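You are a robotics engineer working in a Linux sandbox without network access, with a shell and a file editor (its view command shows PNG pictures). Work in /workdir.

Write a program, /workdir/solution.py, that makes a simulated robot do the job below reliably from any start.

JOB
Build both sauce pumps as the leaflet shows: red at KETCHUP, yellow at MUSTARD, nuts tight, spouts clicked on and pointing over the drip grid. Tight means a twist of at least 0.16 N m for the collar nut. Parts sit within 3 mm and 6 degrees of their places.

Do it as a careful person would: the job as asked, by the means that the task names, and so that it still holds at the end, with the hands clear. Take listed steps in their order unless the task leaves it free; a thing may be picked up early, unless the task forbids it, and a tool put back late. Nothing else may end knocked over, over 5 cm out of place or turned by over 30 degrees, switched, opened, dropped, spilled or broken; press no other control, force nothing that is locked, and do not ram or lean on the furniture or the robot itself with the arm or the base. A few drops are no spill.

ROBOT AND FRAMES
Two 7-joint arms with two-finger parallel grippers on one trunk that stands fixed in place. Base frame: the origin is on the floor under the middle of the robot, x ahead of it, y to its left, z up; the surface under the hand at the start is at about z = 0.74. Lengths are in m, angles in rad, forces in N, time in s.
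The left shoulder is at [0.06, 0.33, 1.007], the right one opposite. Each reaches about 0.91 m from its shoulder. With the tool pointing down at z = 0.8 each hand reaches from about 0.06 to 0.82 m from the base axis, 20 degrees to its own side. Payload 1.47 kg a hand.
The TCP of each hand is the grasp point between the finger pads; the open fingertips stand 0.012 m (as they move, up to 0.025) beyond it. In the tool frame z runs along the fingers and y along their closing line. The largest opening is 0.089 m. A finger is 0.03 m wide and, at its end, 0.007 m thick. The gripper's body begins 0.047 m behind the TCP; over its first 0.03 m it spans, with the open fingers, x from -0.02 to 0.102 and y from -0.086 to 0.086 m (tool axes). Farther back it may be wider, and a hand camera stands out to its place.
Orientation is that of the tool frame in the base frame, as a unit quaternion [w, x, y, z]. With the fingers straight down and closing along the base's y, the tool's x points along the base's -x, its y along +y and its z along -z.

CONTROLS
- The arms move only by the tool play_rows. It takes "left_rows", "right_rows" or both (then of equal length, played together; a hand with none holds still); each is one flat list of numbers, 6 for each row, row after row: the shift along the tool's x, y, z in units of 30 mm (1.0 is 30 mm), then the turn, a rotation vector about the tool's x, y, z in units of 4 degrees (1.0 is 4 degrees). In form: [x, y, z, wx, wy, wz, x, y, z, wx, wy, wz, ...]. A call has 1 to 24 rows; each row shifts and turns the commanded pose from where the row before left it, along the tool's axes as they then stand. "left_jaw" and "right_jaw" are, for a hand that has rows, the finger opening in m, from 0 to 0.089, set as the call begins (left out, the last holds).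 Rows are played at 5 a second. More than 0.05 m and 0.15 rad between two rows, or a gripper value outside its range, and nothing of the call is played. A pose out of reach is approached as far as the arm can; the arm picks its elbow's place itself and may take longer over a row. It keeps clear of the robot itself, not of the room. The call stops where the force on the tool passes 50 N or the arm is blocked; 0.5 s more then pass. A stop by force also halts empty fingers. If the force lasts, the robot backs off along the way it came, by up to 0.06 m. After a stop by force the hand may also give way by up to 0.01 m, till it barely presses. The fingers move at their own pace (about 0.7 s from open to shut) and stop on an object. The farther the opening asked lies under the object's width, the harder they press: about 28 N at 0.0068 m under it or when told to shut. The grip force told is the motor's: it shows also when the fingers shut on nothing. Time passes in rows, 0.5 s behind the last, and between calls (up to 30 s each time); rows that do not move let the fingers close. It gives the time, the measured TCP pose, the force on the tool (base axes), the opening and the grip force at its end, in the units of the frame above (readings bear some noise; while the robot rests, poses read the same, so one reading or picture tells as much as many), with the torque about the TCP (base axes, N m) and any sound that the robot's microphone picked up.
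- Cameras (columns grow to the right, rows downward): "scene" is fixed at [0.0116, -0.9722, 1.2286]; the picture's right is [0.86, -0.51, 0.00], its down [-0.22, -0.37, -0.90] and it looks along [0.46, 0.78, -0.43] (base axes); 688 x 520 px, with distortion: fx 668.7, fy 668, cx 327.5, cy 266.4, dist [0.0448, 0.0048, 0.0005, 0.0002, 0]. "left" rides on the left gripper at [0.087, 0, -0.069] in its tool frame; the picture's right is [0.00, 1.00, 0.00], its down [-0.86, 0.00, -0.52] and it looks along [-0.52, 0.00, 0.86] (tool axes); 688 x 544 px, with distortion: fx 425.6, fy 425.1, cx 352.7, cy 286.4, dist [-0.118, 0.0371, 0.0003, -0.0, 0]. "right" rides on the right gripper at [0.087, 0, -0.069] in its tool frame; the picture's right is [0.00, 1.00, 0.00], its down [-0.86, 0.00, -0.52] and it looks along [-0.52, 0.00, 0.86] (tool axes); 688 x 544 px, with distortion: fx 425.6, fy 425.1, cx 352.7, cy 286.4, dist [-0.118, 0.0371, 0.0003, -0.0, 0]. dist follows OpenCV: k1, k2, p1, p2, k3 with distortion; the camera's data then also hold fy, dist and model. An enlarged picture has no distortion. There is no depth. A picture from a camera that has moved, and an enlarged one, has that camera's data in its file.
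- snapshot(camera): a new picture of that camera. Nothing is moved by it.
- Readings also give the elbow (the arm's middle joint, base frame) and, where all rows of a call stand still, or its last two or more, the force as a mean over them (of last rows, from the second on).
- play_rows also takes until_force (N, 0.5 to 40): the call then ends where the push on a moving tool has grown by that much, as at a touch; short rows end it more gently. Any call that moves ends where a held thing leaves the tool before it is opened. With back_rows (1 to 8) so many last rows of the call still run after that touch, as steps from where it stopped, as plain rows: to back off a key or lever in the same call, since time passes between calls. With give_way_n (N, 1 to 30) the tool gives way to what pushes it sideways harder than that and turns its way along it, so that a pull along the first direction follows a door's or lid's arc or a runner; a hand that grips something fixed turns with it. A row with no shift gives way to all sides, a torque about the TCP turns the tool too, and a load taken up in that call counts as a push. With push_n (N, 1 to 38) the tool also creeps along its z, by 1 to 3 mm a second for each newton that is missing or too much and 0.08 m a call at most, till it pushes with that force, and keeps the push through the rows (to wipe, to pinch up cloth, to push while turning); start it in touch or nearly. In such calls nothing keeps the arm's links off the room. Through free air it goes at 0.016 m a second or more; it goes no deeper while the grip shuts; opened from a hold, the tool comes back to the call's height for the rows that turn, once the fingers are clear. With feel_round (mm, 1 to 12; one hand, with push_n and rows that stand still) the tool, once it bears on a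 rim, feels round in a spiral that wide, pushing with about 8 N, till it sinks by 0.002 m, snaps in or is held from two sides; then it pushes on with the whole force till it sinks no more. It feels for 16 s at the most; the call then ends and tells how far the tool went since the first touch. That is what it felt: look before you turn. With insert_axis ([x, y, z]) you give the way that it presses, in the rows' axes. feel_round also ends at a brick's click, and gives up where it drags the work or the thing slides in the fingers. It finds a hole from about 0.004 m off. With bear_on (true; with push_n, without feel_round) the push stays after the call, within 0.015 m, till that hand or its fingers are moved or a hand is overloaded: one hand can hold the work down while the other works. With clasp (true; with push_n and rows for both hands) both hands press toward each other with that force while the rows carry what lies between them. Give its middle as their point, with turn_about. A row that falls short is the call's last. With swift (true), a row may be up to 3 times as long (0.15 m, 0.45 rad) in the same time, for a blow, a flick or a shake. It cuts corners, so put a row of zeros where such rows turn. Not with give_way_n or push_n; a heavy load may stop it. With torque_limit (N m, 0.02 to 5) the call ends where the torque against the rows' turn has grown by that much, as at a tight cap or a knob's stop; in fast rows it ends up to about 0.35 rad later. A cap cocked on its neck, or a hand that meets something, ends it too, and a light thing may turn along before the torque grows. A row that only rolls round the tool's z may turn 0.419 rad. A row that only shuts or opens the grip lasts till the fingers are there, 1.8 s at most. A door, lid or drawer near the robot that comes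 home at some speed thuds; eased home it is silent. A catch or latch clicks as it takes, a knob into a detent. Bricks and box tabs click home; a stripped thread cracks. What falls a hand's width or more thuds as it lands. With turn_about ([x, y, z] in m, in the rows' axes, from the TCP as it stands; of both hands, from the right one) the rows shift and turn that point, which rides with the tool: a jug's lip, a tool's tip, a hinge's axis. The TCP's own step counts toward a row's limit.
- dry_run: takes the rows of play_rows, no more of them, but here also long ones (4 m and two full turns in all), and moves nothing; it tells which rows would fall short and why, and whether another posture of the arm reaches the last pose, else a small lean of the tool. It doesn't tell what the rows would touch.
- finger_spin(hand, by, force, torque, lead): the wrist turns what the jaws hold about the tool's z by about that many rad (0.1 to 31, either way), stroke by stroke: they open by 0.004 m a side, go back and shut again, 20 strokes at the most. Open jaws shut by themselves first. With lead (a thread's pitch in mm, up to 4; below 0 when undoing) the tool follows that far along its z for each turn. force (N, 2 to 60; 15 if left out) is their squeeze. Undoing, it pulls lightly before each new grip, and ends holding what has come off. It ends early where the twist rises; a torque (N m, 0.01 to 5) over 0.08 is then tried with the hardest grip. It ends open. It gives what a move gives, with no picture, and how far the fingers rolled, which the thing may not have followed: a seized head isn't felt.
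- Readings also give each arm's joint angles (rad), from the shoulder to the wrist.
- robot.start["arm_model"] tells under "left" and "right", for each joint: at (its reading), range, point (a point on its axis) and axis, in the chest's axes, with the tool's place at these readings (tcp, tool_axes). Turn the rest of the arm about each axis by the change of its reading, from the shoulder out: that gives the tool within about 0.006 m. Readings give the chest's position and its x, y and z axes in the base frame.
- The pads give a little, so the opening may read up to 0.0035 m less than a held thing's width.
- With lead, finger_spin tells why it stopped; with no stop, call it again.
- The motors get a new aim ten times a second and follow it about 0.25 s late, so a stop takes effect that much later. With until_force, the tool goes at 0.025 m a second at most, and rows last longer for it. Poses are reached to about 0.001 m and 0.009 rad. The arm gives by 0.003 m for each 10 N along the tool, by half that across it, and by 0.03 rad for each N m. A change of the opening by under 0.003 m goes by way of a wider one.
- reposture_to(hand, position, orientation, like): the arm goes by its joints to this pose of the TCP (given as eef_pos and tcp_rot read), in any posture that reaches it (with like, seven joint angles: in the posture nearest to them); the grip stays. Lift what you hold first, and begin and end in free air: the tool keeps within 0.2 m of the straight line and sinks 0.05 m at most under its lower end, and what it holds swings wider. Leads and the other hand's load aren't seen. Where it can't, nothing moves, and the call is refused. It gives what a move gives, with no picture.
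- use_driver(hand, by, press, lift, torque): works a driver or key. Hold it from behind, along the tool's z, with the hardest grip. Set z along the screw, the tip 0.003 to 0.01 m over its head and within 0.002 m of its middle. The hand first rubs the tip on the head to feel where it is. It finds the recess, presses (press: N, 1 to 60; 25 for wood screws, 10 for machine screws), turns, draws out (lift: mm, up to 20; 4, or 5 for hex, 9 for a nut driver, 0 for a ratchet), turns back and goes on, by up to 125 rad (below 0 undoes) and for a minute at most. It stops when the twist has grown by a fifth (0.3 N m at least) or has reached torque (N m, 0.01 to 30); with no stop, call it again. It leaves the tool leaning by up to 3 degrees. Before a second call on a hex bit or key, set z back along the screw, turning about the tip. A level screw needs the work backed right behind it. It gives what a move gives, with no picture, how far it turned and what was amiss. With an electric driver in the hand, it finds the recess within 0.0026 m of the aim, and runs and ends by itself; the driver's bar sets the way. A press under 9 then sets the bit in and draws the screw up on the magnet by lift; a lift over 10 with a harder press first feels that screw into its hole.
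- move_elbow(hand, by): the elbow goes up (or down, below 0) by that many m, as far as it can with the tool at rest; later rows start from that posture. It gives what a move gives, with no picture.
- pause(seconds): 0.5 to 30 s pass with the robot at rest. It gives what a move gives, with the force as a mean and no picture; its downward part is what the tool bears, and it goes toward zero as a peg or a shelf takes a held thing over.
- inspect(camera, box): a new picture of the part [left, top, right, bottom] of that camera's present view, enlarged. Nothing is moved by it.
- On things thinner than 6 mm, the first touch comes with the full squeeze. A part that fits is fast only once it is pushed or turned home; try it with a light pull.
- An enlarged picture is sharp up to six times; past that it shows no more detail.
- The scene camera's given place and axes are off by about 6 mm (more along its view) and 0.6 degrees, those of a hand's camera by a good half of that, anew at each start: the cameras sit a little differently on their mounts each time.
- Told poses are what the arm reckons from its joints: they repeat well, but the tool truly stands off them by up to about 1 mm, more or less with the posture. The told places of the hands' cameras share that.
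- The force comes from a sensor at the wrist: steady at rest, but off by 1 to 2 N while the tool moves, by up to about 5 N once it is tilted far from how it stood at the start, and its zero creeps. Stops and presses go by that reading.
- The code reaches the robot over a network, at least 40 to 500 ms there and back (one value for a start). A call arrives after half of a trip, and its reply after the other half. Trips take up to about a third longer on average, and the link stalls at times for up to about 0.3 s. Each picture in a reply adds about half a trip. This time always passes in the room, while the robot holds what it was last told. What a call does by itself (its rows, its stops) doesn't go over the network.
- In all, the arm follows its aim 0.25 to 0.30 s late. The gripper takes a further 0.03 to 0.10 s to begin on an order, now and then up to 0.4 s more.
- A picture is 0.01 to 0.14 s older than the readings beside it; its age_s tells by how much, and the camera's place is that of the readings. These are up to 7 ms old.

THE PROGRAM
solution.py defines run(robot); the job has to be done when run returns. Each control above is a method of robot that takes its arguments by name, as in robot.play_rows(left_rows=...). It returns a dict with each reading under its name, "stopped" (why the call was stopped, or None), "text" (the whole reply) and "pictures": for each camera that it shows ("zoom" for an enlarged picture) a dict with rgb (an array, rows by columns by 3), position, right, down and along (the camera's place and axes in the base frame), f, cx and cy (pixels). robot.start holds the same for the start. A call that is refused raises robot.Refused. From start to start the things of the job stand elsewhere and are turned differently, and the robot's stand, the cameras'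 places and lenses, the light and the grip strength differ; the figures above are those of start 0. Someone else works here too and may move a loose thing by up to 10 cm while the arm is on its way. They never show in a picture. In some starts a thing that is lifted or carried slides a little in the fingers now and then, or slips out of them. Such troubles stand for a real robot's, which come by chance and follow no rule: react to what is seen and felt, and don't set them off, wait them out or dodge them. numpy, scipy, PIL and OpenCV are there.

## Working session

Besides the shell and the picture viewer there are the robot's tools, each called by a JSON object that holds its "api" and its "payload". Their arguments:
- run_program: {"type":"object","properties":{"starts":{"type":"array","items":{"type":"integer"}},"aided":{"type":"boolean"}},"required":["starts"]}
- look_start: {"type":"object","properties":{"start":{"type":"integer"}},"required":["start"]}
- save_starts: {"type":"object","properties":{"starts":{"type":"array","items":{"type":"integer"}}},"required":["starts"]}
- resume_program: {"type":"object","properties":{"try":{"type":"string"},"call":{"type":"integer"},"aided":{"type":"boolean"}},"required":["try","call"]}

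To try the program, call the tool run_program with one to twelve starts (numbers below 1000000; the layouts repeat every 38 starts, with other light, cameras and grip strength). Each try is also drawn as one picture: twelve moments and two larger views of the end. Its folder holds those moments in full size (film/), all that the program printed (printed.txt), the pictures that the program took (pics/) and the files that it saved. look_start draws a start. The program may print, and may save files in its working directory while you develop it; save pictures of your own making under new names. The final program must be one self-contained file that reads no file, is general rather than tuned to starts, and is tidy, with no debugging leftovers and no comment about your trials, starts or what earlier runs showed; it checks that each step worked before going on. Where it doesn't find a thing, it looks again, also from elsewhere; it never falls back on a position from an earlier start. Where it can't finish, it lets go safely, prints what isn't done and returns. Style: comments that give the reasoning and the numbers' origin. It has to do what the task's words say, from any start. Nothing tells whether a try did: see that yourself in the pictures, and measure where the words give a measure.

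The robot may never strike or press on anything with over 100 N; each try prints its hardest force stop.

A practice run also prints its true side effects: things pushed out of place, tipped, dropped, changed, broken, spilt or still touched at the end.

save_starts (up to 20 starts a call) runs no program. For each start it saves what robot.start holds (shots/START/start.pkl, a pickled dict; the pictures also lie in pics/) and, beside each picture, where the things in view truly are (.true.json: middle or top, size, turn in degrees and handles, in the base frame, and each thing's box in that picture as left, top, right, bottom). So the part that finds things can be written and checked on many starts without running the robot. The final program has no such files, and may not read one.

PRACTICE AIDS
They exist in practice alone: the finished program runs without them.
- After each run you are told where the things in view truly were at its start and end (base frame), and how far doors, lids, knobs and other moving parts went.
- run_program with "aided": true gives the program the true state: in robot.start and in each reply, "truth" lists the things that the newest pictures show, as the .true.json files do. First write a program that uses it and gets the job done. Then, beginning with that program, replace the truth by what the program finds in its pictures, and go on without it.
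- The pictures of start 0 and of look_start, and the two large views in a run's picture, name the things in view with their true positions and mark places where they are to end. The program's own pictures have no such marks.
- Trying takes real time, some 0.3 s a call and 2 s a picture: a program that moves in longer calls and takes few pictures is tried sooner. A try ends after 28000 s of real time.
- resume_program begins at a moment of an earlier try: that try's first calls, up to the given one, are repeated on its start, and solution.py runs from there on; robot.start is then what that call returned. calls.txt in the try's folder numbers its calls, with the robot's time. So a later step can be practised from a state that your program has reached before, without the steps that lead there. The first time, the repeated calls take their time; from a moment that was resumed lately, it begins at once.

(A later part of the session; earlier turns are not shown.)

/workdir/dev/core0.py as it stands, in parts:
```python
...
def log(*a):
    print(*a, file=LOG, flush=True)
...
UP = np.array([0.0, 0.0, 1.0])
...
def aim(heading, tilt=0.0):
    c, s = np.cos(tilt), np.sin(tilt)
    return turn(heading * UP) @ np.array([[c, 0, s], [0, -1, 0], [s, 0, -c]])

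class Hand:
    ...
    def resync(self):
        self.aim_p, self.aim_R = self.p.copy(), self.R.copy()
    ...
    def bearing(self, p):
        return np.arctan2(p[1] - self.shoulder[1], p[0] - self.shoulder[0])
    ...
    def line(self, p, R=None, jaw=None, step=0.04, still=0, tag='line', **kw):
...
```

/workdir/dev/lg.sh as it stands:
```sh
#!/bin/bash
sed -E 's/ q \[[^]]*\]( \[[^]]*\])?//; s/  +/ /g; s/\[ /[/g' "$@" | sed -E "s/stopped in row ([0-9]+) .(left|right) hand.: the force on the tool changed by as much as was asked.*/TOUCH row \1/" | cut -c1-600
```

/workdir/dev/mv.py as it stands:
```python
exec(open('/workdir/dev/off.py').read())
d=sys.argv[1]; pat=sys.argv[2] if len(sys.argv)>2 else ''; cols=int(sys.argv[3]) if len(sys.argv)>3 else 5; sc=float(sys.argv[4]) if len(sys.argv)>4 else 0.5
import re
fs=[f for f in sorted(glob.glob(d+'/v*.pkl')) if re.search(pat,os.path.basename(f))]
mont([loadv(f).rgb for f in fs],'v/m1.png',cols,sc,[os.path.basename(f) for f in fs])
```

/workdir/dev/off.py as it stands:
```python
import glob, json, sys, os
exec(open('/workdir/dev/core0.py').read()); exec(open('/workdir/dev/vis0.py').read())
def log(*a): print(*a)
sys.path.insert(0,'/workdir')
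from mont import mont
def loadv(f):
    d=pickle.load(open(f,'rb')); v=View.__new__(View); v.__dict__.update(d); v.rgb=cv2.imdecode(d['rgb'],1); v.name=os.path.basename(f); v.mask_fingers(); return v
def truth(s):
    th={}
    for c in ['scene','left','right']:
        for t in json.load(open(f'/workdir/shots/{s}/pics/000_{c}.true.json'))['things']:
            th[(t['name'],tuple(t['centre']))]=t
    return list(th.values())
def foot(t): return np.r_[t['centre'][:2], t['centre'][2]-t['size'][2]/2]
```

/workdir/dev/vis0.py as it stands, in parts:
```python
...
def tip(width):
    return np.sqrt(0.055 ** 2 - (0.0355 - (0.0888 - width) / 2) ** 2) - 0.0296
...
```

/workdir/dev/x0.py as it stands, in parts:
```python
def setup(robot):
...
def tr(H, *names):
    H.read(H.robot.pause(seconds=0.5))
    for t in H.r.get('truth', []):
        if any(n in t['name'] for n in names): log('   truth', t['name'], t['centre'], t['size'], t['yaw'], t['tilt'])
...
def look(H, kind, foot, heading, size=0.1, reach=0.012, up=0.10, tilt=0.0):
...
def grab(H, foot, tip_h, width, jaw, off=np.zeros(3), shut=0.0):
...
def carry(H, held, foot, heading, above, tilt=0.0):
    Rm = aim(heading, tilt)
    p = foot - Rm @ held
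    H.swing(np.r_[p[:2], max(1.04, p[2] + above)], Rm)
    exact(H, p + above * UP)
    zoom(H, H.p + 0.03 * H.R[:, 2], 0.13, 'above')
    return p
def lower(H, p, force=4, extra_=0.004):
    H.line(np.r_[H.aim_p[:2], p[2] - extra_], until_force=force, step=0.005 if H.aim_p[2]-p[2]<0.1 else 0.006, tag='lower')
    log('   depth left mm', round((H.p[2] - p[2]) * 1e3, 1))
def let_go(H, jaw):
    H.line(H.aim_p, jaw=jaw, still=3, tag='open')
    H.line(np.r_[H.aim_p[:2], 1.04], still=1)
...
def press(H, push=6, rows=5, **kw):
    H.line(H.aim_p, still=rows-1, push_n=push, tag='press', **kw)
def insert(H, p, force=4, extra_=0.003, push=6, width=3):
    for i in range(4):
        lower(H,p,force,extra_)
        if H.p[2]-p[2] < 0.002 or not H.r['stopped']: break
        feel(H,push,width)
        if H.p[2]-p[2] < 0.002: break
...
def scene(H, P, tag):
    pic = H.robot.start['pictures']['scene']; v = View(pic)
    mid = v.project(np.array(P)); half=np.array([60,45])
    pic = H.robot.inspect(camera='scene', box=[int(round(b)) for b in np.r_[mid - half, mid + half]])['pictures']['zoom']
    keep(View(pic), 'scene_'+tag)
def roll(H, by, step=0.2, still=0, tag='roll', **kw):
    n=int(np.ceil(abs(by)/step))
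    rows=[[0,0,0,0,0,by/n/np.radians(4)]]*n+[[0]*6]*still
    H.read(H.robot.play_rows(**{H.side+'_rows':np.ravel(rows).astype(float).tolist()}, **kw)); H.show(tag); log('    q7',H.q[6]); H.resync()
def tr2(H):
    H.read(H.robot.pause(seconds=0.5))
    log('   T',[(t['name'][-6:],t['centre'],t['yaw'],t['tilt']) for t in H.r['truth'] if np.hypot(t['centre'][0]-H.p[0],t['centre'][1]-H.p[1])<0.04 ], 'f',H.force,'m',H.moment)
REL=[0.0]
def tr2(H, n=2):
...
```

View /workdir/v/m1.png

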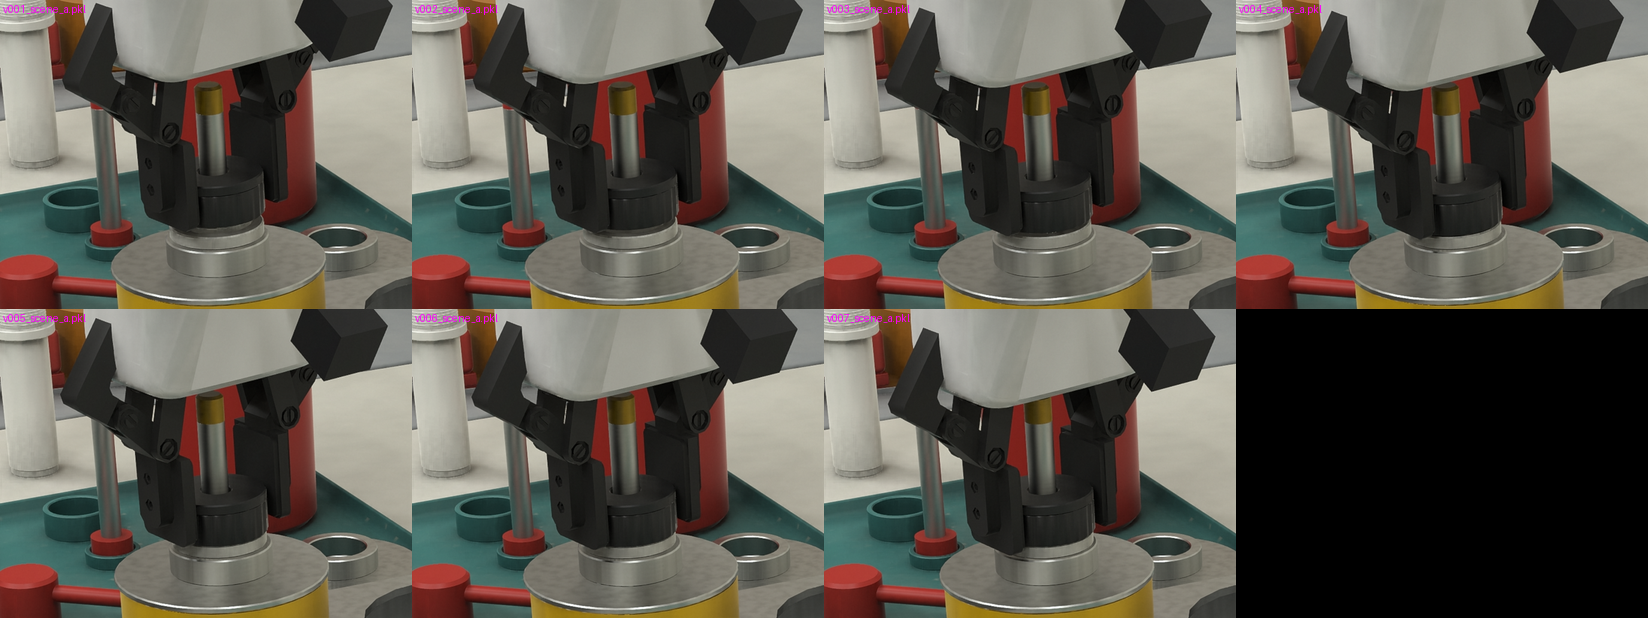

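```bash
cd /workdir && tail -1 runs/016_start0/calls.txt; cat > dev/e12.py <<'E'
def run(robot):
    L, H = setup(robot)
    REL[0]=-1020
    c=np.array([0.376,-0.068,0.875+tip(0.042)])
    def back(c,jaw=None):
        roll(H,-2.2-H.q[6],step=0.4,tag='back')
        H.line(c,aim(np.arctan2(H.R[1,0],H.R[0,0])),still=1,jaw=jaw)
    for push,lims in ((10,(0.04,0.06,0.08,0.1,0.13)),(20,(0.08,0.11,0.14,0.17,0.2))):
        back(c)
        H.line(H.aim_p,jaw=0.0,still=3,tag='shut')
        for lim in lims:
            press(H,push,rows=3)
            roll(H,0.7,step=0.1,push_n=push,torque_limit=lim); s=H.r['stopped']; log('   T push',push,'lim',lim,'STOP' if s else 'free'); tr2(H,1)
            if not s: break
        H.line(H.aim_p+0.0003*H.force[2]*UP,still=1,tag='unload'); H.resync()
        H.line(H.p,jaw=0.054,still=2,tag='open'); H.resync()
    top=np.array([0.376,-0.068,0.8885+0.0253+0.002])
    H.line(top)
    for push,lims in ((20,(0.08,0.11,0.14,0.17,0.2)),(30,(0.11,0.14,0.17,0.2,0.25)),(38,(0.14,0.17,0.2,0.25,0.3))):
        back(top,0.026)
        for lim in lims:
            press(H,push,rows=5)
            roll(H,0.7,step=0.1,push_n=push,torque_limit=lim); s=H.r['stopped']; log('   T top push',push,'lim',lim,'STOP' if s else 'free'); tr2(H,1)
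            if not s: break
        scene(H,c,'a')
        H.line(H.aim_p+(0.003+0.0003*H.force[2])*UP,still=1,tag='unload'); H.resync()
E
cat dev/core0.py dev/vis0.py dev/x0.py dev/e12.py > solution.py
```

```text
279 513.6 s play_rows
```

{"api": "resume_program", "payload": {"try": "016_start0", "call": 279, "aided": true}}

```text
start 0: the program ran to its end; ended at 663 s after 100 calls; force stops 0; side effects: sauce plunger yellow is still touched; picture: runs/017_start0/film.png
truly, at the start (base frame, m): sauce pump stand middle [0.436, -0.043, 0.773], turned 178.0 degrees; drip grid middle [0.298, -0.385, 0.753], turned -90.0 degrees; red sauce jar middle [0.525, 0.265, 0.794], turned -90.0 degrees; pump lid middle [0.528, 0.135, 0.755], turned 11.0 degrees; pump cylinder middle [0.448, 0.423, 0.796], turned 96.0 degrees; valve ball middle [0.289, 0.177, 0.752], turned -41.0 degrees; return spring middle [0.527, 0.363, 0.767], turned -23.0 degrees; red-tipped plunger middle [0.43, 0.232, 0.794], turned -90.0 degrees; portion ring middle [0.293, 0.347, 0.747], turned -145.0 degrees; yellow sauce jar middle [0.525, -0.445, 0.794], turned -90.0 degrees; pump lid middle [0.525, -0.325, 0.755], turned -90.0 degrees; pump cylinder middle [0.426, -0.582, 0.796], turned -167.0 degrees; valve ball middle [0.557, -0.567, 0.748], turned 130.0 degrees; return spring middle [0.215, -0.36, 0.767], turned -135.0 degrees; yellow-tipped plunger middle [0.43, -0.412, 0.794], turned -90.0 degrees; portion ring middle [0.365, -0.415, 0.751], turned -90.0 degrees
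truly, at the end (base frame, m): sauce pump stand middle [0.437, -0.043, 0.773], turned 178.0 degrees; drip grid middle [0.478, 0.014, 0.762], turned -3.0 degrees; red sauce jar middle [0.525, 0.265, 0.794], turned -90.0 degrees; pump lid middle [0.528, 0.135, 0.755], turned 11.0 degrees; pump cylinder middle [0.448, 0.423, 0.796], turned 96.0 degrees; valve ball middle [0.289, 0.177, 0.752], turned -41.0 degrees; red-tipped plunger middle [0.43, 0.232, 0.794], turned -90.0 degrees; portion ring middle [0.293, 0.347, 0.747], turned -145.0 degrees; yellow sauce jar middle [0.377, -0.069, 0.798], turned -96.0 degrees; pump lid middle [0.378, -0.067, 0.852], turned -96.0 degrees; pump cylinder middle [0.377, -0.068, 0.828], turned -31.0 degrees; yellow-tipped plunger middle [0.379, -0.065, 0.883], turned 36.0 degrees; portion ring middle [0.365, -0.415, 0.751], turned -90.0 degrees; collar nut middle [0.32, 0.247, 0.753], turned 167.0 degrees; red spout middle [0.383, 0.139, 0.759], turned 48.0 degrees; collar nut middle [0.379, -0.066, 0.88], turned 17.0 degrees
```

```bash
cd /workdir && dev/lg.sh runs/017_start0/log.txt | grep -E "^ T|press" | sed -E 's/np.float64//g'| cut -c1-170 | head -80; python3 dev/mv.py runs/017_start0 '' 4 0.6
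```

```text
524.3 press r [0.3764 -0.0673 0.8991] err [0.4 0.7 0. ] [-1. -8. -2.] w 0.0435 27.7 f [-3.7 -2.1 11.5] m [-0.17 0.07 -0.02] 
 T push 10 lim 0.04 STOP
 T nut [0.378, -0.067, 0.879] 97.0 cyl 36.0 rel -1019.0 lid -95.0 pl 0.882 z 0.8991 f [-0.1 -0.4 0.8] mz [(-0.01)]
528.5 press r [0.3771 -0.0668 0.899 ] err [0.2 0.5 -0.1] [-0. -2. -0.] w 0.0435 27.6 f [-4.8 -3.8 12.7] m [-0.22 0.05 -0.02] 
 T push 10 lim 0.06 STOP
 T nut [0.378, -0.067, 0.879] 95.0 cyl 34.0 rel -1019.0 lid -95.0 pl 0.882 z 0.8993 f [-1.1 -0.3 0.8] mz [(0.02)]
532.6 press r [0.3769 -0.0666 0.8991] err [0.2 0.1 -0.2] [0. 0. -2.] w 0.0435 28.0 f [-4.9 -4. 12.1] m [-0.16 0.14 0. ] 
 T push 10 lim 0.08 STOP
 T nut [0.378, -0.067, 0.879] 89.0 cyl 29.0 rel -1020.0 lid -95.0 pl 0.882 z 0.8992 f [-0.1 -1. 1.1] mz [(-0.01)]
536.9 press r [0.3769 -0.0664 0.8991] err [0. 0.2 -0.1] [0. 0. 0.] w 0.0435 28.1 f [-3.9 -4. 10.5] m [-0.13 0.12 -0.01] 
 T push 10 lim 0.1 STOP
 T nut [0.378, -0.067, 0.879] 86.0 cyl 26.0 rel -1020.0 lid -95.0 pl 0.882 z 0.8992 f [-0.3 -0.9 0.7] mz [(-0.01)]
541.1 press r [0.3768 -0.0663 0.8991] err [0.1 0.2 -0.1] [0. 0. 0.] w 0.0435 28.4 f [-4.1 -3.6 10.4] m [-0.16 0.05 -0.01] 
 T push 10 lim 0.13 STOP
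 T nut [0.377, -0.067, 0.879] 55.0 cyl -5.0 rel -1020.0 lid -95.0 pl 0.882 z 0.8989 f [-0.2 -0.2 0.6] mz [(-0.01)]
554.6 press r [0.378 -0.0678 0.897 ] err [2. 0.2 -2.1] [1. -8. -8.] w 0.0429 27.5 f [-2.9 -3. 16.5] m [-0.15 0. -0.13] 
 T push 20 lim 0.08 STOP
 T nut [0.378, -0.067, 0.879] 54.0 cyl -6.0 rel -1020.0 lid -95.0 pl 0.882 z 0.8954 f [-0.8 -0.3 0.7] mz [(-0.01)]
558.9 press r [0.378 -0.0672 0.8953] err [0.3 0.5 -0.1] [0. 0. 0.] w 0.0423 25.6 f [-8.2 -6.3 20.7] m [-0.29 0.17 -0.01] 
 T push 20 lim 0.11 STOP
 T nut [0.378, -0.067, 0.879] 53.0 cyl -6.0 rel -1021.0 lid -95.0 pl 0.882 z 0.8953 f [-0.6 -0.9 0.9] mz [(-0.01)]
562.9 press r [0.378 -0.0671 0.8951] err [0.1 0.2 -0.2] [2. -2. 0.] w 0.0423 26.5 f [-7.8 -7.2 20.5] m [-0.27 0.23 0. ] 
 T push 20 lim 0.14 STOP
 T nut [0.378, -0.067, 0.879] 52.0 cyl -6.0 rel -1022.0 lid -95.0 pl 0.882 z 0.8951 f [-0.9 -1.1 1. ] mz [(0.0)]
567.0 press r [0.3777 -0.0668 0.8949] err [0.1 0.2 -0.2] [2. -0. 0.] w 0.0423 25.9 f [-8.6 -7.2 20.7] m [-0.26 0.18 0. ] 
 T push 20 lim 0.17 STOP
 T nut [0.378, -0.067, 0.879] 51.0 cyl -6.0 rel -1023.0 lid -95.0 pl 0.882 z 0.895 f [-0.6 -0.8 0.6] mz [(-0.01)]
571.1 press r [0.3777 -0.0668 0.8948] err [0.1 0.2 -0.2] [0. 0. 0.] w 0.0423 25.5 f [-8.5 -7.2 20.5] m [-0.24 0.14 -0.01] 
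 T push 20 lim 0.2 STOP
 T nut [0.377, -0.067, 0.879] 49.0 cyl -8.0 rel -1023.0 lid -95.0 pl 0.882 z 0.8949 f [-1. -0.5 0.7] mz [(0.0)]
582.2 press r [0.3764 -0.0676 0.9129] err [0.4 0.4 -2.9] [0. 2. -2.] w 0.0273 3.2 f [-6. -4.1 20. ] m [-0.31 0.22 -0.02] 
 T top push 20 lim 0.08 STOP
 T nut [0.377, -0.067, 0.879] 48.0 cyl -9.0 rel -1023.0 lid -95.0 pl 0.882 z 0.9131 f [-0.3 0.5 0.9] mz [(0.02)]
586.7 press r [0.3775 -0.0662 0.9127] err [0.8 1. -0.4] [-0. -2. 0.] w 0.0273 3.1 f [-6.3 -4.1 20.5] m [-0.35 0.33 0. ] 
 T top push 20 lim 0.11 STOP
 T nut [0.377, -0.067, 0.879] 47.0 cyl -10.0 rel -1023.0 lid -95.0 pl 0.882 z 0.913 f [-0.4 0.4 1.1] mz [(0.01)]
591.3 press r [0.3784 -0.0652 0.9129] err [0.4 0.7 -0.1] [-2. 0. -2.] w 0.0273 3.4 f [-6.1 -4. 19.3] m [-0.34 0.27 0. ] 
 T top push 20 lim 0.14 STOP
 T nut [0.378, -0.067, 0.879] 42.0 cyl -14.0 rel -1024.0 lid -95.0 pl 0.882 z 0.9133 f [-0.2 0.1 1.2] mz [(0.0)]
596.0 press r [0.3801 -0.0636 0.9129] err [0.7 1.2 -0.4] [-2. -2. -2.] w 0.0273 3.5 f [-5.6 -3.8 19.9] m [-0.32 0.3 0. ] 
 T top push 20 lim 0.17 STOP
 T nut [0.377, -0.067, 0.879] 36.0 cyl -21.0 rel -1023.0 lid -95.0 pl 0.882 z 0.9132 f [-0.8 0. 1.1] mz [(0.0)]
600.8 press r [0.3826 -0.0621 0.9129] err [0.6 1.3 -0.3] [-2. -1. 0.] w 0.0273 4.6 f [-6.2 -3.9 21. ] m [-0.43 0.37 0.01] 
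 T top push 20 lim 0.2 STOP
 T nut [0.378, -0.067, 0.879] 29.0 cyl -27.0 rel -1024.0 lid -95.0 pl 0.882 z 0.9133 f [-0.1 0.2 1.7] mz [(-0.01)]
610.7 press r [0.3762 -0.0675 0.913 ] err [0.2 0.5 -2.8] [-6. 3. -4.] w 0.0276 7.0 f [-10.4 -7.3 29.8] m [-0.52 0.26 0.01] 
 T top push 30 lim 0.11 STOP
 T nut [0.378, -0.067, 0.879] 29.0 cyl -27.0 rel -1024.0 lid -95.0 pl 0.882 z 0.9132 f [-0.8 0.7 1.8] mz [(0.0)]
615.2 press r [0.378 -0.0654 0.9127] err [0.4 1.5 -0.6] [-1. -4. 0.] w 0.0273 4.5 f [-9. -5. 30.] m [-0.5 0.43 -0.01] 
 T top push 30 lim 0.14 STOP
 T nut [0.378, -0.067, 0.879] 28.0 cyl -28.0 rel -1024.0 lid -95.0 pl 0.882 z 0.9134 f [-0.3 -0.7 2.5] mz [(0.01)]
619.8 press r [0.3797 -0.064 0.9125] err [0.7 2.1 -0.8] [-2. 0. 0.] w 0.0276 5.9 f [-8.6 -6.1 30.9] m [-0.53 0.57 0.01] 
 T top push 30 lim 0.17 STOP
 T nut [0.378, -0.067, 0.879] 25.0 cyl -30.0 rel -1025.0 lid -96.0 pl 0.882 z 0.9135 f [-0.2 -0.7 2.6] mz [(0.0)]
624.4 press r [0.3818 -0.063 0.9129] err [1. 1.2 -0.6] [-2. 0. 0.] w 0.0273 5.2 f [-8.5 -5.5 30.7] m [-0.53 0.5 0.01] 
 T top push 30 lim 0.2 STOP
 T nut [0.377, -0.067, 0.879] 24.0 cyl -30.0 rel -1026.0 lid -96.0 pl 0.882 z 0.9134 f [-0.8 -0.3 2.3] mz [(0.0)]
629.1 press r [0.3837 -0.061 0.9125] err [0.7 1.6 -0.9] [-0. -0. -2.] w 0.0267 4.8 f [-7.6 -4.6 29.5] m [-0.5 0.54 0. ] 
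 T top push 30 lim 0.25 STOP
 T nut [0.378, -0.066, 0.879] 21.0 cyl -33.0 rel -1026.0 lid -96.0 pl 0.882 z 0.9132 f [-1.5 -0.9 3.3] mz [(0.02)]
638.5 press r [0.3772 -0.0667 0.9126] err [1.2 1.3 -3.2] [-10. 1. -8.] w 0.0279 7.9 f [-12.8 -8.6 38.1] m [-0.81 0.55 0.01] 
 T top push 38 lim 0.14 STOP
 T nut [0.378, -0.067, 0.879] 20.0 cyl -32.0 rel -1028.0 lid -96.0 pl 0.882 z 0.913 f [-0.4 1.3 2.8] mz [(0.0)]
643.1 press r [0.3801 -0.0645 0.9126] err [0.6 1.3 -0.5] [-5. -3. 0.] w 0.0276 6.3 f [-10.8 -5.9 38.7] m [-0.68 0.64 -0.02] 
 T top push 38 lim 0.17 STOP
 T nut [0.378, -0.067, 0.879] 20.0 cyl -30.0 rel -1030.0 lid -96.0 pl 0.882 z 0.9131 f [-2.2 -0.1 4.5] mz [(0.0)]
647.7 press r [0.3825 -0.0636 0.9124] err [1.3 2.1 -1. ] [-4. -1. 0.] w 0.0279 7.2 f [-11.7 -6.5 38.5] m [-0.69 0.58 -0.01] 
 T top push 38 lim 0.2 STOP
 T nut [0.378, -0.067, 0.879] 17.0 cyl -31.0 rel -1032.0 lid -96.0 pl 0.882 z 0.913 f [-1.3 0. 4.3] mz [(0.0)]
652.3 press r [0.3851 -0.0631 0.9126] err [0.9 1.6 -0.6] [-5. 3. 2.] w 0.0285 8.0 f [-11.7 -6.8 38. ] m [-0.63 0.59 -0.03] 
 T top push 38 lim 0.25 STOP
 T nut [0.377, -0.067, 0.879] 17.0 cyl -31.0 rel -1032.0 lid -96.0 pl 0.882 z 0.9126 f [-0.4 -0.6 3.9] mz [(0.0)]
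657.0 press r [0.3886 -0.0616 0.9121] err [1.1 1.6 -0.5] [-11. 5. 0.] w 0.0288 8.2 f [-9.6 -6.9 38.2] m [-0.83 0.66 0.04] 
 T top push 38 lim 0.3 STOP
 T nut [0.378, -0.066, 0.879] 17.0 cyl -31.0 rel -1032.0 lid -96.0 pl 0.882 z 0.9128 f [-3.2 -2.7 5.4] mz [(0.04)]
```

```bash
cd /workdir && cat > dev/e12.py <<'E'
def run(robot):
    L, H = setup(robot)
    REL[0]=-1020
    top=np.array([0.376,-0.068,0.8885+0.0253+0.002])
    b=H.bearing(top); out=np.array([np.cos(b),np.sin(b),0])
    H.line(top)
    roll(H,-0.3-H.q[6],step=0.4,tag='back')
    def load(push):
        H.line(top,aim(np.arctan2(H.R[1,0],H.R[0,0])),still=1,jaw=0.029); H.resync()
        H.line(top-0.003*UP,until_force=2,tag='touch')
        H.line(H.aim_p-out*push*0.00009,step=0.0008,still=3,push_n=push,tag='press')
    def unload():
        H.line(H.aim_p+(0.003+0.0003*H.force[2])*UP,still=1,tag='unload'); H.resync()
    for sign,lims in ((1,(0.08,0.12,0.16,0.2,0.24,0.28,0.32,0.4)),(-1,(0.08,0.12,0.16,0.2,0.24,0.28,0.32))):
        for lim in lims:
            load(36)
            roll(H,sign*0.48,step=0.02,push_n=36,torque_limit=lim); s=H.r['stopped']; log('   T top',sign,'lim',lim,'STOP' if s else 'free'); tr2(H,1)
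            unload()
            if not s: break
E
cat dev/core0.py dev/vis0.py dev/x0.py dev/e12.py > solution.py
```

```text
(no output)
```

{"api": "resume_program", "payload": {"try": "016_start0", "call": 279, "aided": true}}

```text
start 0: the program ran to its end; ended at 662 s after 88 calls; force stops 0; side effects: none; picture: runs/018_start0/film.png
truly, at the start (base frame, m): sauce pump stand middle [0.436, -0.043, 0.773], turned 178.0 degrees; drip grid middle [0.298, -0.385, 0.753], turned -90.0 degrees; red sauce jar middle [0.525, 0.265, 0.794], turned -90.0 degrees; pump lid middle [0.528, 0.135, 0.755], turned 11.0 degrees; pump cylinder middle [0.448, 0.423, 0.796], turned 96.0 degrees; valve ball middle [0.289, 0.177, 0.752], turned -41.0 degrees; return spring middle [0.527, 0.363, 0.767], turned -23.0 degrees; red-tipped plunger middle [0.43, 0.232, 0.794], turned -90.0 degrees; portion ring middle [0.293, 0.347, 0.747], turned -145.0 degrees; yellow sauce jar middle [0.525, -0.445, 0.794], turned -90.0 degrees; pump lid middle [0.525, -0.325, 0.755], turned -90.0 degrees; pump cylinder middle [0.426, -0.582, 0.796], turned -167.0 degrees; valve ball middle [0.557, -0.567, 0.748], turned 130.0 degrees; return spring middle [0.215, -0.36, 0.767], turned -135.0 degrees; yellow-tipped plunger middle [0.43, -0.412, 0.794], turned -90.0 degrees; portion ring middle [0.365, -0.415, 0.751], turned -90.0 degrees
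truly, at the end (base frame, m): sauce pump stand middle [0.437, -0.043, 0.773], turned 178.0 degrees; drip grid middle [0.479, 0.014, 0.762], turned -3.0 degrees; red sauce jar middle [0.525, 0.265, 0.794], turned -90.0 degrees; pump lid middle [0.528, 0.135, 0.755], turned 11.0 degrees; pump cylinder middle [0.448, 0.423, 0.796], turned 96.0 degrees; valve ball middle [0.289, 0.177, 0.752], turned -41.0 degrees; red-tipped plunger middle [0.43, 0.232, 0.794], turned -90.0 degrees; portion ring middle [0.293, 0.347, 0.747], turned -145.0 degrees; yellow sauce jar middle [0.377, -0.069, 0.798], turned -96.0 degrees; pump lid middle [0.377, -0.068, 0.852], turned -96.0 degrees; pump cylinder middle [0.377, -0.067, 0.827], turned 30.0 degrees; yellow-tipped plunger middle [0.377, -0.067, 0.882], turned 91.0 degrees; portion ring middle [0.365, -0.415, 0.751], turned -90.0 degrees; collar nut middle [0.32, 0.247, 0.753], turned 167.0 degrees; red spout middle [0.383, 0.139, 0.759], turned 48.0 degrees; collar nut middle [0.377, -0.067, 0.879], turned 79.0 degrees
```

```bash
cd /workdir && dev/lg.sh runs/018_start0/log.txt | grep -E "^ T|press|roll" | sed -E 's/np.float64//g'| cut -c1-150 | head -80
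```

```text
524.6 press r [0.3768 -0.0671 0.9128] err [3.3 2.9 -0.5] [6. -8. 0.] w 0.0309 4.7 f [-8.2 -5.9 36. ] m [-0.31 0.47 0.01] 
525.8 roll r [0.3769 -0.0669 0.9133] err [0.1 0.2 0.5] [0. 4. -4.] w 0.0288 0.5 f [-0.9 -0.7 2.6] m [-0.01 0.01 0.03] stopped in row 2 (right hand): t
 T top 1 lim 0.08 STOP
 T nut [0.377, -0.067, 0.879] 97.0 cyl 37.0 rel -1020.0 lid -95.0 pl 0.882 z 0.9133 f [-0.4 -0.1 2. ] mz [(0.01)]
533.8 press r [0.3763 -0.0676 0.9126] err [3.2 2.6 -0.5] [6. -8. -3.] w 0.0309 5.0 f [-7.6 -7.6 34.7] m [-0.37 0.4 0.01] 
535.0 roll r [0.3769 -0.0679 0.9133] err [0.6 -0.3 0.7] [-6. -1. 3.] w 0.0288 0.1 f [-0.6 -1.1 3.5] m [0.04 0.15 0.01] stopped in row 2 (right hand): 
 T top 1 lim 0.12 STOP
 T nut [0.377, -0.067, 0.879] 97.0 cyl 37.0 rel -1020.0 lid -95.0 pl 0.882 z 0.9134 f [-0.1 -0.1 2.2] mz [(0.0)]
543.0 press r [0.3758 -0.0678 0.9128] err [2.9 2.3 -0.5] [5. -6. -2.] w 0.0309 5.0 f [-8.1 -7.5 34.7] m [-0.35 0.38 0.01] 
544.2 roll r [0.3767 -0.0675 0.9131] err [0.9 0.3 0.3] [-4. 0. -6.] w 0.0288 0.5 f [-1.5 0.6 3. ] m [-0.19 -0.03 0. ] stopped in row 2 (right hand): t
 T top 1 lim 0.16 STOP
 T nut [0.378, -0.067, 0.879] 96.0 cyl 37.0 rel -1021.0 lid -95.0 pl 0.882 z 0.9131 f [-1.3 0.2 3.8] mz [(0.01)]
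552.2 press r [0.3756 -0.0677 0.9126] err [3. 2.3 -0.5] [8. -3. 0.] w 0.0309 5.1 f [-9. -7.4 35. ] m [-0.25 0.49 0.03] 
553.6 roll r [0.3758 -0.0674 0.9131] err [0.2 0.3 0.5] [-4. 3. -8.] w 0.0288 0.2 f [-1.8 -0.5 5.7] m [-0.15 0.11 -0.01] stopped in row 3 (right hand):
 T top 1 lim 0.2 STOP
 T nut [0.378, -0.067, 0.879] 94.0 cyl 37.0 rel -1023.0 lid -95.0 pl 0.882 z 0.9131 f [-1.4 -0.4 3.2] mz [(0.01)]
561.7 press r [0.3766 -0.0682 0.9125] err [2.8 2.6 -0.5] [4. -5. 2.] w 0.0309 5.1 f [-8.9 -6.8 34.9] m [-0.35 0.42 0.03] 
563.2 roll r [0.3776 -0.0685 0.913 ] err [1. -0.3 0.5] [0. 4. -21.] w 0.0288 0.4 f [-1.2 -0.1 2.3] m [-0.11 -0.05 0.02] stopped in row 3 (right hand):
 T top 1 lim 0.24 STOP
 T nut [0.378, -0.067, 0.879] 93.0 cyl 37.0 rel -1024.0 lid -95.0 pl 0.882 z 0.913 f [-1.1 -0.1 2. ] mz [(0.01)]
570.8 press r [0.3765 -0.068 0.9126] err [3.4 2.1 -0.5] [6. -4. -0.] w 0.0309 4.7 f [-9.1 -7.4 35.2] m [-0.23 0.41 0.03] 
577.1 roll r [0.3785 -0.0661 0.9128] err [2. 1.9 0.2] [-6. 0. -309.] w 0.0285 0.0 f [-1.6 -0.3 4.6] m [-0.08 -0.02 0. ] stopped in row 17 (right hand)
 T top 1 lim 0.28 STOP
 T nut [0.378, -0.067, 0.879] 83.0 cyl 33.0 rel -1030.0 lid -96.0 pl 0.882 z 0.9129 f [-0.8 -0.3 4.7] mz [(0.0)]
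585.1 press r [0.3766 -0.0676 0.9125] err [2.9 2.7 -0.5] [3. -3. 0.] w 0.0303 5.3 f [-8.6 -5.7 36.2] m [-0.42 0.31 0.04] 
594.0 roll r [0.3809 -0.0682 0.9124] err [4.3 -0.6 -0.1] [-4. -9. -474.] w 0.0303 5.9 f [1.7 -5.6 36.3] m [-0.71 0.31 0.23] 
 T top 1 lim 0.32 free
 T nut [0.376, -0.066, 0.878] 74.0 cyl 26.0 rel -1032.0 lid -98.0 pl 0.882 z 0.9124 f [1.7 -5.8 36.8] mz [(0.1)]
601.7 press r [0.3772 -0.0675 0.9126] err [3.7 3.1 -0.7] [-6. -0. -0.] w 0.03 4.7 f [-7.7 -4. 34.8] m [-0.57 0.36 0.02] 
603.0 roll r [0.3774 -0.0677 0.9131] err [0.2 -0.2 0.5] [-0. 2. 4.] w 0.0279 0.0 f [-0.5 -0.1 2.5] m [-0.12 0.02 0.02] stopped in row 2 (right hand): 
 T top -1 lim 0.08 STOP
 T nut [0.376, -0.067, 0.879] 74.0 cyl 26.0 rel -1032.0 lid -98.0 pl 0.882 z 0.9131 f [-0.2 -0.2 2. ] mz [(0.0)]
611.0 press r [0.3768 -0.0667 0.9128] err [3.5 2.9 -0.3] [-2. -2. 2.] w 0.03 4.7 f [-8.3 -4.1 36.1] m [-0.58 0.36 0.02] 
612.2 roll r [0.3769 -0.067 0.9133] err [0.1 -0.3 0.5] [-2. 2. 4.] w 0.0279 0.1 f [-0.6 -0.2 2.8] m [-0.09 0.04 0.01] stopped in row 2 (right hand): t
 T top -1 lim 0.12 STOP
 T nut [0.377, -0.067, 0.879] 75.0 cyl 27.0 rel -1032.0 lid -98.0 pl 0.882 z 0.9133 f [0. 0. 1.8] mz [(0.0)]
619.9 press r [0.3767 -0.0668 0.9126] err [3.3 3.3 -1.2] [-10. -9. 2.] w 0.0303 5.7 f [-8.2 -4.7 36. ] m [-0.52 0.39 0. ] 
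621.1 roll r [0.377 -0.0671 0.9131] err [0.3 -0.3 0.5] [-0. 4. 2.] w 0.0279 0.1 f [-1.3 0.1 3.2] m [-0.13 -0.02 0.01] stopped in row 2 (right hand): t
 T top -1 lim 0.16 STOP
 T nut [0.377, -0.067, 0.879] 76.0 cyl 28.0 rel -1032.0 lid -97.0 pl 0.882 z 0.9131 f [0.2 0. 2.5] mz [(-0.01)]
629.1 press r [0.3762 -0.0668 0.9126] err [3. 2.9 -0.6] [-2. -6. -0.] w 0.03 5.0 f [-8.6 -4.9 36.1] m [-0.55 0.34 0. ] 
630.4 roll r [0.3764 -0.0671 0.9131] err [0.2 -0.3 0.5] [-4. 2. 6.] w 0.0279 0.1 f [-1. -0.6 3.3] m [-0.03 0.03 0.01] stopped in row 2 (right hand): t
 T top -1 lim 0.2 STOP
 T nut [0.377, -0.067, 0.879] 76.0 cyl 28.0 rel -1032.0 lid -97.0 pl 0.882 z 0.9131 f [-1.7 -0.6 3.2] mz [(0.0)]
638.5 press r [0.3761 -0.0673 0.9127] err [2.8 3.2 -0.4] [-3. -8. 0.] w 0.03 4.8 f [-7.7 -4. 34.5] m [-0.63 0.39 0. ] 
639.8 roll r [0.3766 -0.0672 0.9133] err [0.5 0.1 0.6] [-2. 2. 8.] w 0.0285 0.0 f [-1.7 0.2 3.9] m [-0.1 0.06 0.03] stopped in row 2 (right hand): the
 T top -1 lim 0.24 STOP
 T nut [0.377, -0.067, 0.879] 77.0 cyl 29.0 rel -1032.0 lid -97.0 pl 0.882 z 0.9132 f [-1.6 -0.5 3.8] mz [(0.02)]
647.7 press r [0.3759 -0.0673 0.9125] err [2.4 3.5 -0.7] [-4. -6. 2.] w 0.03 4.6 f [-8.2 -4.3 36.2] m [-0.65 0.44 -0.01] 
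649.1 roll r [0.3763 -0.0678 0.9133] err [0.4 -0.5 0.8] [-2. -0. 4.] w 0.0279 0.1 f [-1.8 -0.2 3.6] m [-0.1 -0.04 0.02] stopped in row 3 (right hand):
 T top -1 lim 0.28 STOP
 T nut [0.377, -0.067, 0.879] 78.0 cyl 29.0 rel -1031.0 lid -97.0 pl 0.882 z 0.9132 f [-1.9 -0.4 3.5] mz [(0.01)]
657.3 press r [0.3758 -0.0667 0.9124] err [2.8 3.2 -0.6] [-1. -12. 2.] w 0.0303 4.7 f [-8.7 -4.1 36. ] m [-0.59 0.26 -0.01] 
658.7 roll r [0.3761 -0.0672 0.9133] err [0.3 -0.5 0.9] [2. 4. 16.] w 0.0279 0.1 f [-1. 0. 3.7] m [-0.1 0.01 0.01] stopped in row 3 (right hand): the 
 T top -1 lim 0.32 STOP
 T nut [0.377, -0.067, 0.879] 79.0 cyl 30.0 rel -1031.0 lid -96.0 pl 0.882 z 0.9133 f [-0.9 0.1 2.8] mz [(0.0)]
```

```bash
cd /workdir && tail -1 runs/018_start0/calls.txt; cat > dev/e13.py <<'E'
def run(robot):
    L, H = setup(robot)
    H.line(H.p+0.1*UP,jaw=0.03)
    rod=look(H,'plunger',np.array([0.377,-0.067,0.832]),0.6,0.08)
    foot=look(H,'ring',np.array([0.365,-0.415,0.744]),-1.57,0.08)
    held=grab(H, foot, 0.002, 0.022, 0.036)
    p=carry(H, held, rod*[1,1,0]+0.8885*UP, 0.0, 0.050)
    insert(H,p,3); scene(H,rod+0.07*UP,'a'); let_go(H,0.036); tr(H,'ring','plunger','nut')
    rod=look(H,'plunger',np.array([0.377,-0.067,0.832]),0.6,0.08)
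    foot=look(H,'spout',np.array([0.364,-0.363,0.744]),-1.57,0.16); tr(H,'spout')
    held=grab(H, foot, 0.004, 0.034, 0.05)
    p=carry(H, held, rod*[1,1,0]+0.932*UP, np.radians(-92), 0.008)
    lower(H,p,3,0.03); scene(H,rod+0.09*UP,'a'); tr(H,'spout','plunger')
    for push in (6,10,15,20):
        press(H,push,8); tr(H,'yellow spout','plunger'); scene(H,rod+0.09*UP,'a')
E
cat dev/core0.py dev/vis0.py dev/x0.py dev/e13.py > solution.py
```

```text
367 661.4 s play_rows
```

{"api": "resume_program", "payload": {"try": "018_start0", "call": 367, "aided": true}}

```text
start 0: the program ran to its end; ended at 749 s after 55 calls; force stops 0; side effects: sauce spout yellow is still touched; picture: runs/019_start0/film.png
truly, at the start (base frame, m): sauce pump stand middle [0.436, -0.043, 0.773], turned 178.0 degrees; drip grid middle [0.298, -0.385, 0.753], turned -90.0 degrees; red sauce jar middle [0.525, 0.265, 0.794], turned -90.0 degrees; pump lid middle [0.528, 0.135, 0.755], turned 11.0 degrees; pump cylinder middle [0.448, 0.423, 0.796], turned 96.0 degrees; valve ball middle [0.289, 0.177, 0.752], turned -41.0 degrees; return spring middle [0.527, 0.363, 0.767], turned -23.0 degrees; red-tipped plunger middle [0.43, 0.232, 0.794], turned -90.0 degrees; portion ring middle [0.293, 0.347, 0.747], turned -145.0 degrees; yellow sauce jar middle [0.525, -0.445, 0.794], turned -90.0 degrees; pump lid middle [0.525, -0.325, 0.755], turned -90.0 degrees; pump cylinder middle [0.426, -0.582, 0.796], turned -167.0 degrees; valve ball middle [0.557, -0.567, 0.748], turned 130.0 degrees; return spring middle [0.215, -0.36, 0.767], turned -135.0 degrees; yellow-tipped plunger middle [0.43, -0.412, 0.794], turned -90.0 degrees; portion ring middle [0.365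, -0.415, 0.751], turned -90.0 degrees
truly, at the end (base frame, m): sauce pump stand middle [0.437, -0.043, 0.773], turned 178.0 degrees; drip grid middle [0.479, 0.014, 0.762], turned -3.0 degrees; red sauce jar middle [0.525, 0.265, 0.794], turned -90.0 degrees; pump lid middle [0.528, 0.135, 0.755], turned 11.0 degrees; pump cylinder middle [0.448, 0.423, 0.796], turned 96.0 degrees; valve ball middle [0.289, 0.177, 0.752], turned -41.0 degrees; red-tipped plunger middle [0.43, 0.232, 0.794], turned -90.0 degrees; portion ring middle [0.293, 0.347, 0.747], turned -145.0 degrees; yellow sauce jar middle [0.377, -0.069, 0.798], turned -96.0 degrees; pump lid middle [0.377, -0.067, 0.852], turned -96.0 degrees; pump cylinder middle [0.378, -0.067, 0.827], turned 31.0 degrees; yellow-tipped plunger middle [0.379, -0.066, 0.882], turned 91.0 degrees; portion ring middle [0.378, -0.067, 0.895], turned 0.0 degrees; collar nut middle [0.32, 0.247, 0.753], turned 167.0 degrees; red spout middle [0.383, 0.139, 0.759], turned 48.0 degrees; collar nut middle [0.378, -0.067, 0.879], turned 79.0 degrees
```

```bash
cd /workdir && dev/lg.sh runs/019_start0/log.txt | grep -v "^[0-9.]* \(line\|swing\|fix\).*\] *$" | grep -v "truth.*\[0\.[0-9]*, 0\.[1-4]" | cut -c1-260; python3 dev/mv.py runs/019_start0 '' 5 0.5
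```

```text
look plunger [0.3769 -0.0668 0.832 ] 0.41 0.53
look ring [0.364 -0.4149 0.744 ] 0.64 0.73
680.9 shut r [0.3642 -0.4147 0.7716] err [0.2 0.2 0.2] [1. -1. -1.] w 0.0219 27.9 f [-0.2 0.2 0.7] m [-0.05 -0.02 -0.01] 
683.6 lift r [0.3641 -0.4144 1.0402] err [-0.1 0.3 0.2] [1. 1. -1.] w 0.0219 27.7 f [-0.2 0.6 0.4] m [-0.12 -0.03 -0.01] 
694.9 lower r [0.3767 -0.0666 0.9157] err [0.4 0.3 2.6] [-2. -4. -4.] w 0.0219 28.0 f [0. 0.4 1.1] m [-0.06 -0.01 -0.01] TOUCH row 11
 depth left mm -0.4
697.4 open r [0.3767 -0.0666 0.9157] err [0. 0. 0.] [0. 0. 0.] w 0.036 0.0 f [-0.3 0.5 0.3] m [-0.1 -0.04 -0.01] 
 truth yellow-tipped plunger [0.377, -0.067, 0.882] [0.024, 0.024, 0.1] 91.0 0
 truth portion ring [0.377, -0.066, 0.895] [0.022, 0.022, 0.014] 0.0 0
 truth collar nut [0.377, -0.067, 0.879] [0.044, 0.044, 0.019] 79.0 0
look plunger [0.3769 -0.0668 0.832 ] 0.42 0.53
look spout [0.3644 -0.3618 0.744 ] 0.93 0.84
718.0 shut r [0.3649 -0.3616 0.7733] err [0.9 0.3 0.5] [1. -1. 2.] w 0.0339 28.0 f [-0.7 0.4 0.8] m [-0.1 -0.12 -0.01] 
720.8 lift r [0.3647 -0.3618 1.0408] err [-0.2 -0.2 0.8] [1. -1. 2.] w 0.0339 28.4 f [-0.3 0.9 0. ] m [-0.16 -0.04 -0.01] 
729.0 lower r [0.3778 -0.0663 0.9501] err [0.9 0.6 18.8] [0. 0. -2.] w 0.0339 27.8 f [0. 0.3 0.2] m [-0.07 0. -0.01] TOUCH row 6
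 depth left mm -11.2
 truth yellow-tipped plunger [0.378, -0.068, 0.883] [0.024, 0.024, 0.1] 91.0 0
733.5 press r [0.3781 -0.0662 0.949 ] err [0.3 0.1 -1.1] [1. -1. 0.] w 0.0339 28.2 f [-0.9 0.4 5.3] m [-0.16 0.08 -0.01] 
 truth yellow-tipped plunger [0.378, -0.067, 0.882] [0.024, 0.024, 0.1] 91.0 0
738.0 press r [0.3785 -0.0655 0.949 ] err [0.4 0.7 0. ] [0. 0. 0.] w 0.0339 28.4 f [-2.5 -1. 10.7] m [-0.14 0.16 -0.02] 
 truth yellow-tipped plunger [0.378, -0.067, 0.882] [0.024, 0.024, 0.1] 91.0 0
742.5 press r [0.3786 -0.0653 0.9489] err [0.1 0.2 -0.1] [4. -1. 3.] w 0.0339 28.0 f [-3.4 -1.5 15.4] m [-0.13 0.2 -0.01] 
 truth yellow-tipped plunger [0.378, -0.067, 0.882] [0.024, 0.024, 0.1] 91.0 0
747.0 press r [0.379 -0.0649 0.9489] err [0.4 0.4 0. ] [0. 0. -3.] w 0.0339 27.6 f [-4.9 -2.6 18.9] m [-0.17 0.19 -0.03] 
 truth yellow-tipped plunger [0.379, -0.066, 0.882] [0.024, 0.024, 0.1] 91.0 1
```

View /workdir/v/m1.png

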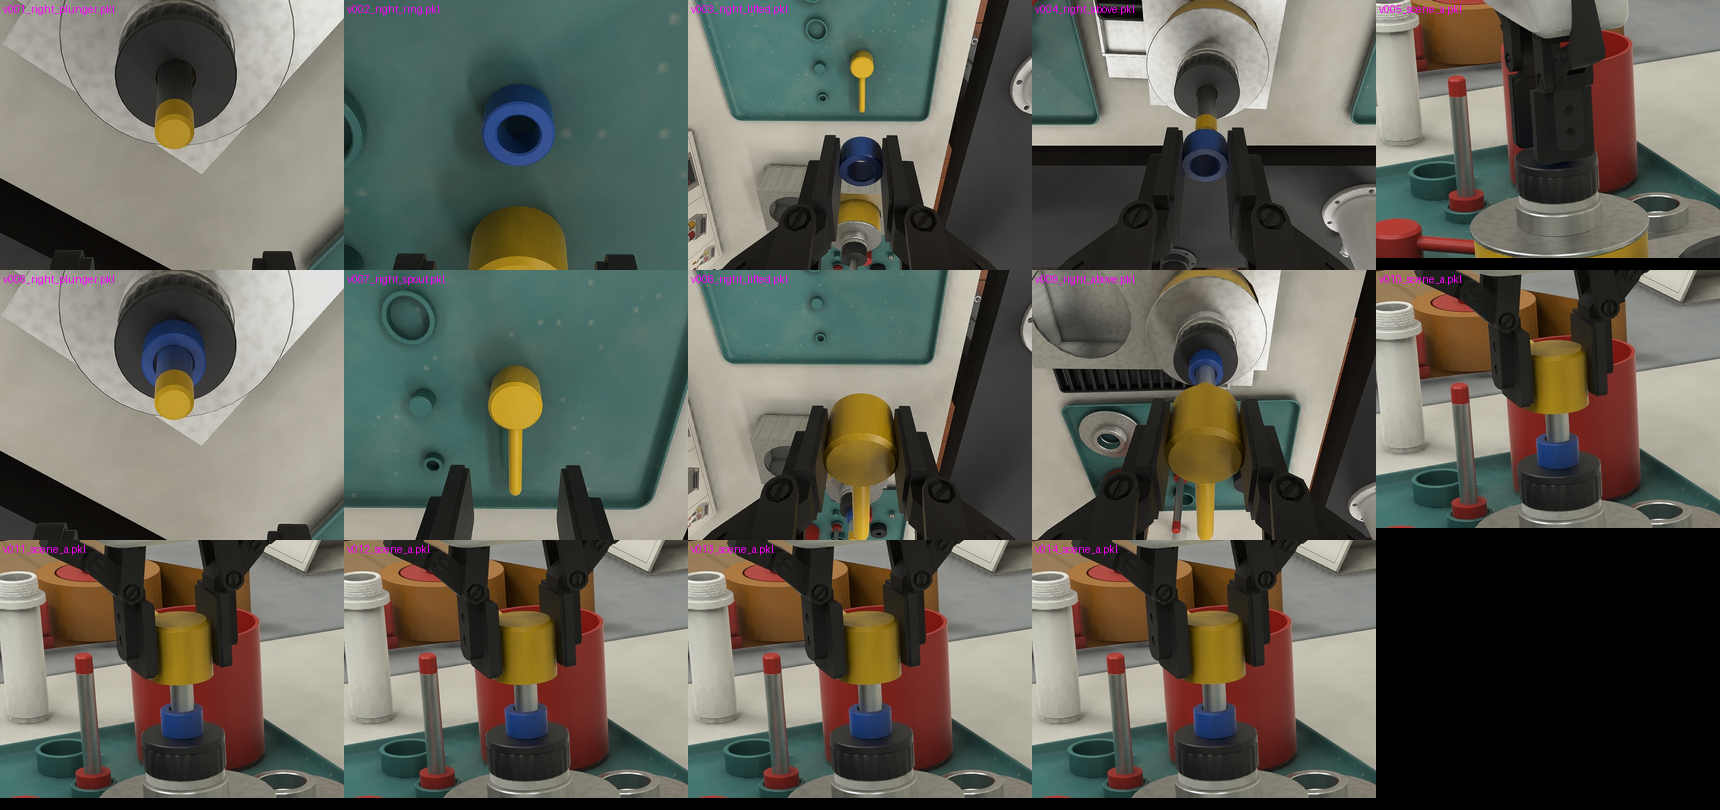

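```bash
cd /workdir && grep -n "heard" runs/019_start0/log.txt | cut -c1-60,200-600; tail -22 runs/019_start0/calls.txt | tr '\n' ';'; cat > dev/e14.py <<'E'
def run(robot):
    L, H = setup(robot)
    log(H.r['text'][-300:])
    H.line(H.aim_p+0.0003*H.force[2]*UP,still=1,tag='unload'); H.resync()
    z=H.p.copy()
    H.line(H.p+0.008*UP,until_force=4,step=0.001,tag='pull'); tr(H,'spout','plunger'); scene(H,H.p-0.03*UP,'a')
    H.line(H.p+0.03*UP,until_force=4,step=0.002,tag='pull'); tr(H,'spout','plunger'); scene(H,H.p-0.03*UP,'a')
    H.line(z-0.003*UP,until_force=4,step=0.002,tag='down')
    H.line(H.aim_p,jaw=0.05,still=3); H.line(H.aim_p+0.05*UP); H.line(H.aim_p,jaw=0.0,still=4)
    H.line(H.aim_p-0.04*UP,until_force=3,step=0.002,tag='top')
    for push in (20,28,36):
        press(H,push,8); tr(H,'yellow spout','plunger'); scene(H,H.p-0.04*UP,'a')
    H.line(H.p+0.08*UP); tr(H,'spout','plunger')
E
cat dev/core0.py dev/vis0.py dev/x0.py dev/e14.py > solution.py
```

```text
40:729.0 lower r [ 0.3778 -0.0663  0.9501] err [ 0.9  0.6 18 hand): the force on the tool changed by as much as was asked; the commanded pose now lies on the row's line, as far along as the tool got heard: snap stopped in row 6 (right hand): the force on the tool changed by as much as was asked; the commanded pose now lies on the row's line, as far along as the tool got
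401 718.0 s play_rows;402 720.8 s play_rows;403 721.1 s inspect;404 723.5 s reposture_to;405 725.0 s play_rows;406 726.3 s play_rows;407 726.7 s inspect;408 729.0 s play_rows;409 729.4 s inspect;410 731.0 s pause;411 733.5 s play_rows;412 734.9 s pause;413 735.3 s inspect;414 738.0 s play_rows;415 739.3 s pause;416 739.8 s inspect;417 742.5 s play_rows;418 743.9 s pause;419 744.3 s inspect;420 747.0 s play_rows;421 748.4 s pause;422 748.8 s inspect;
```

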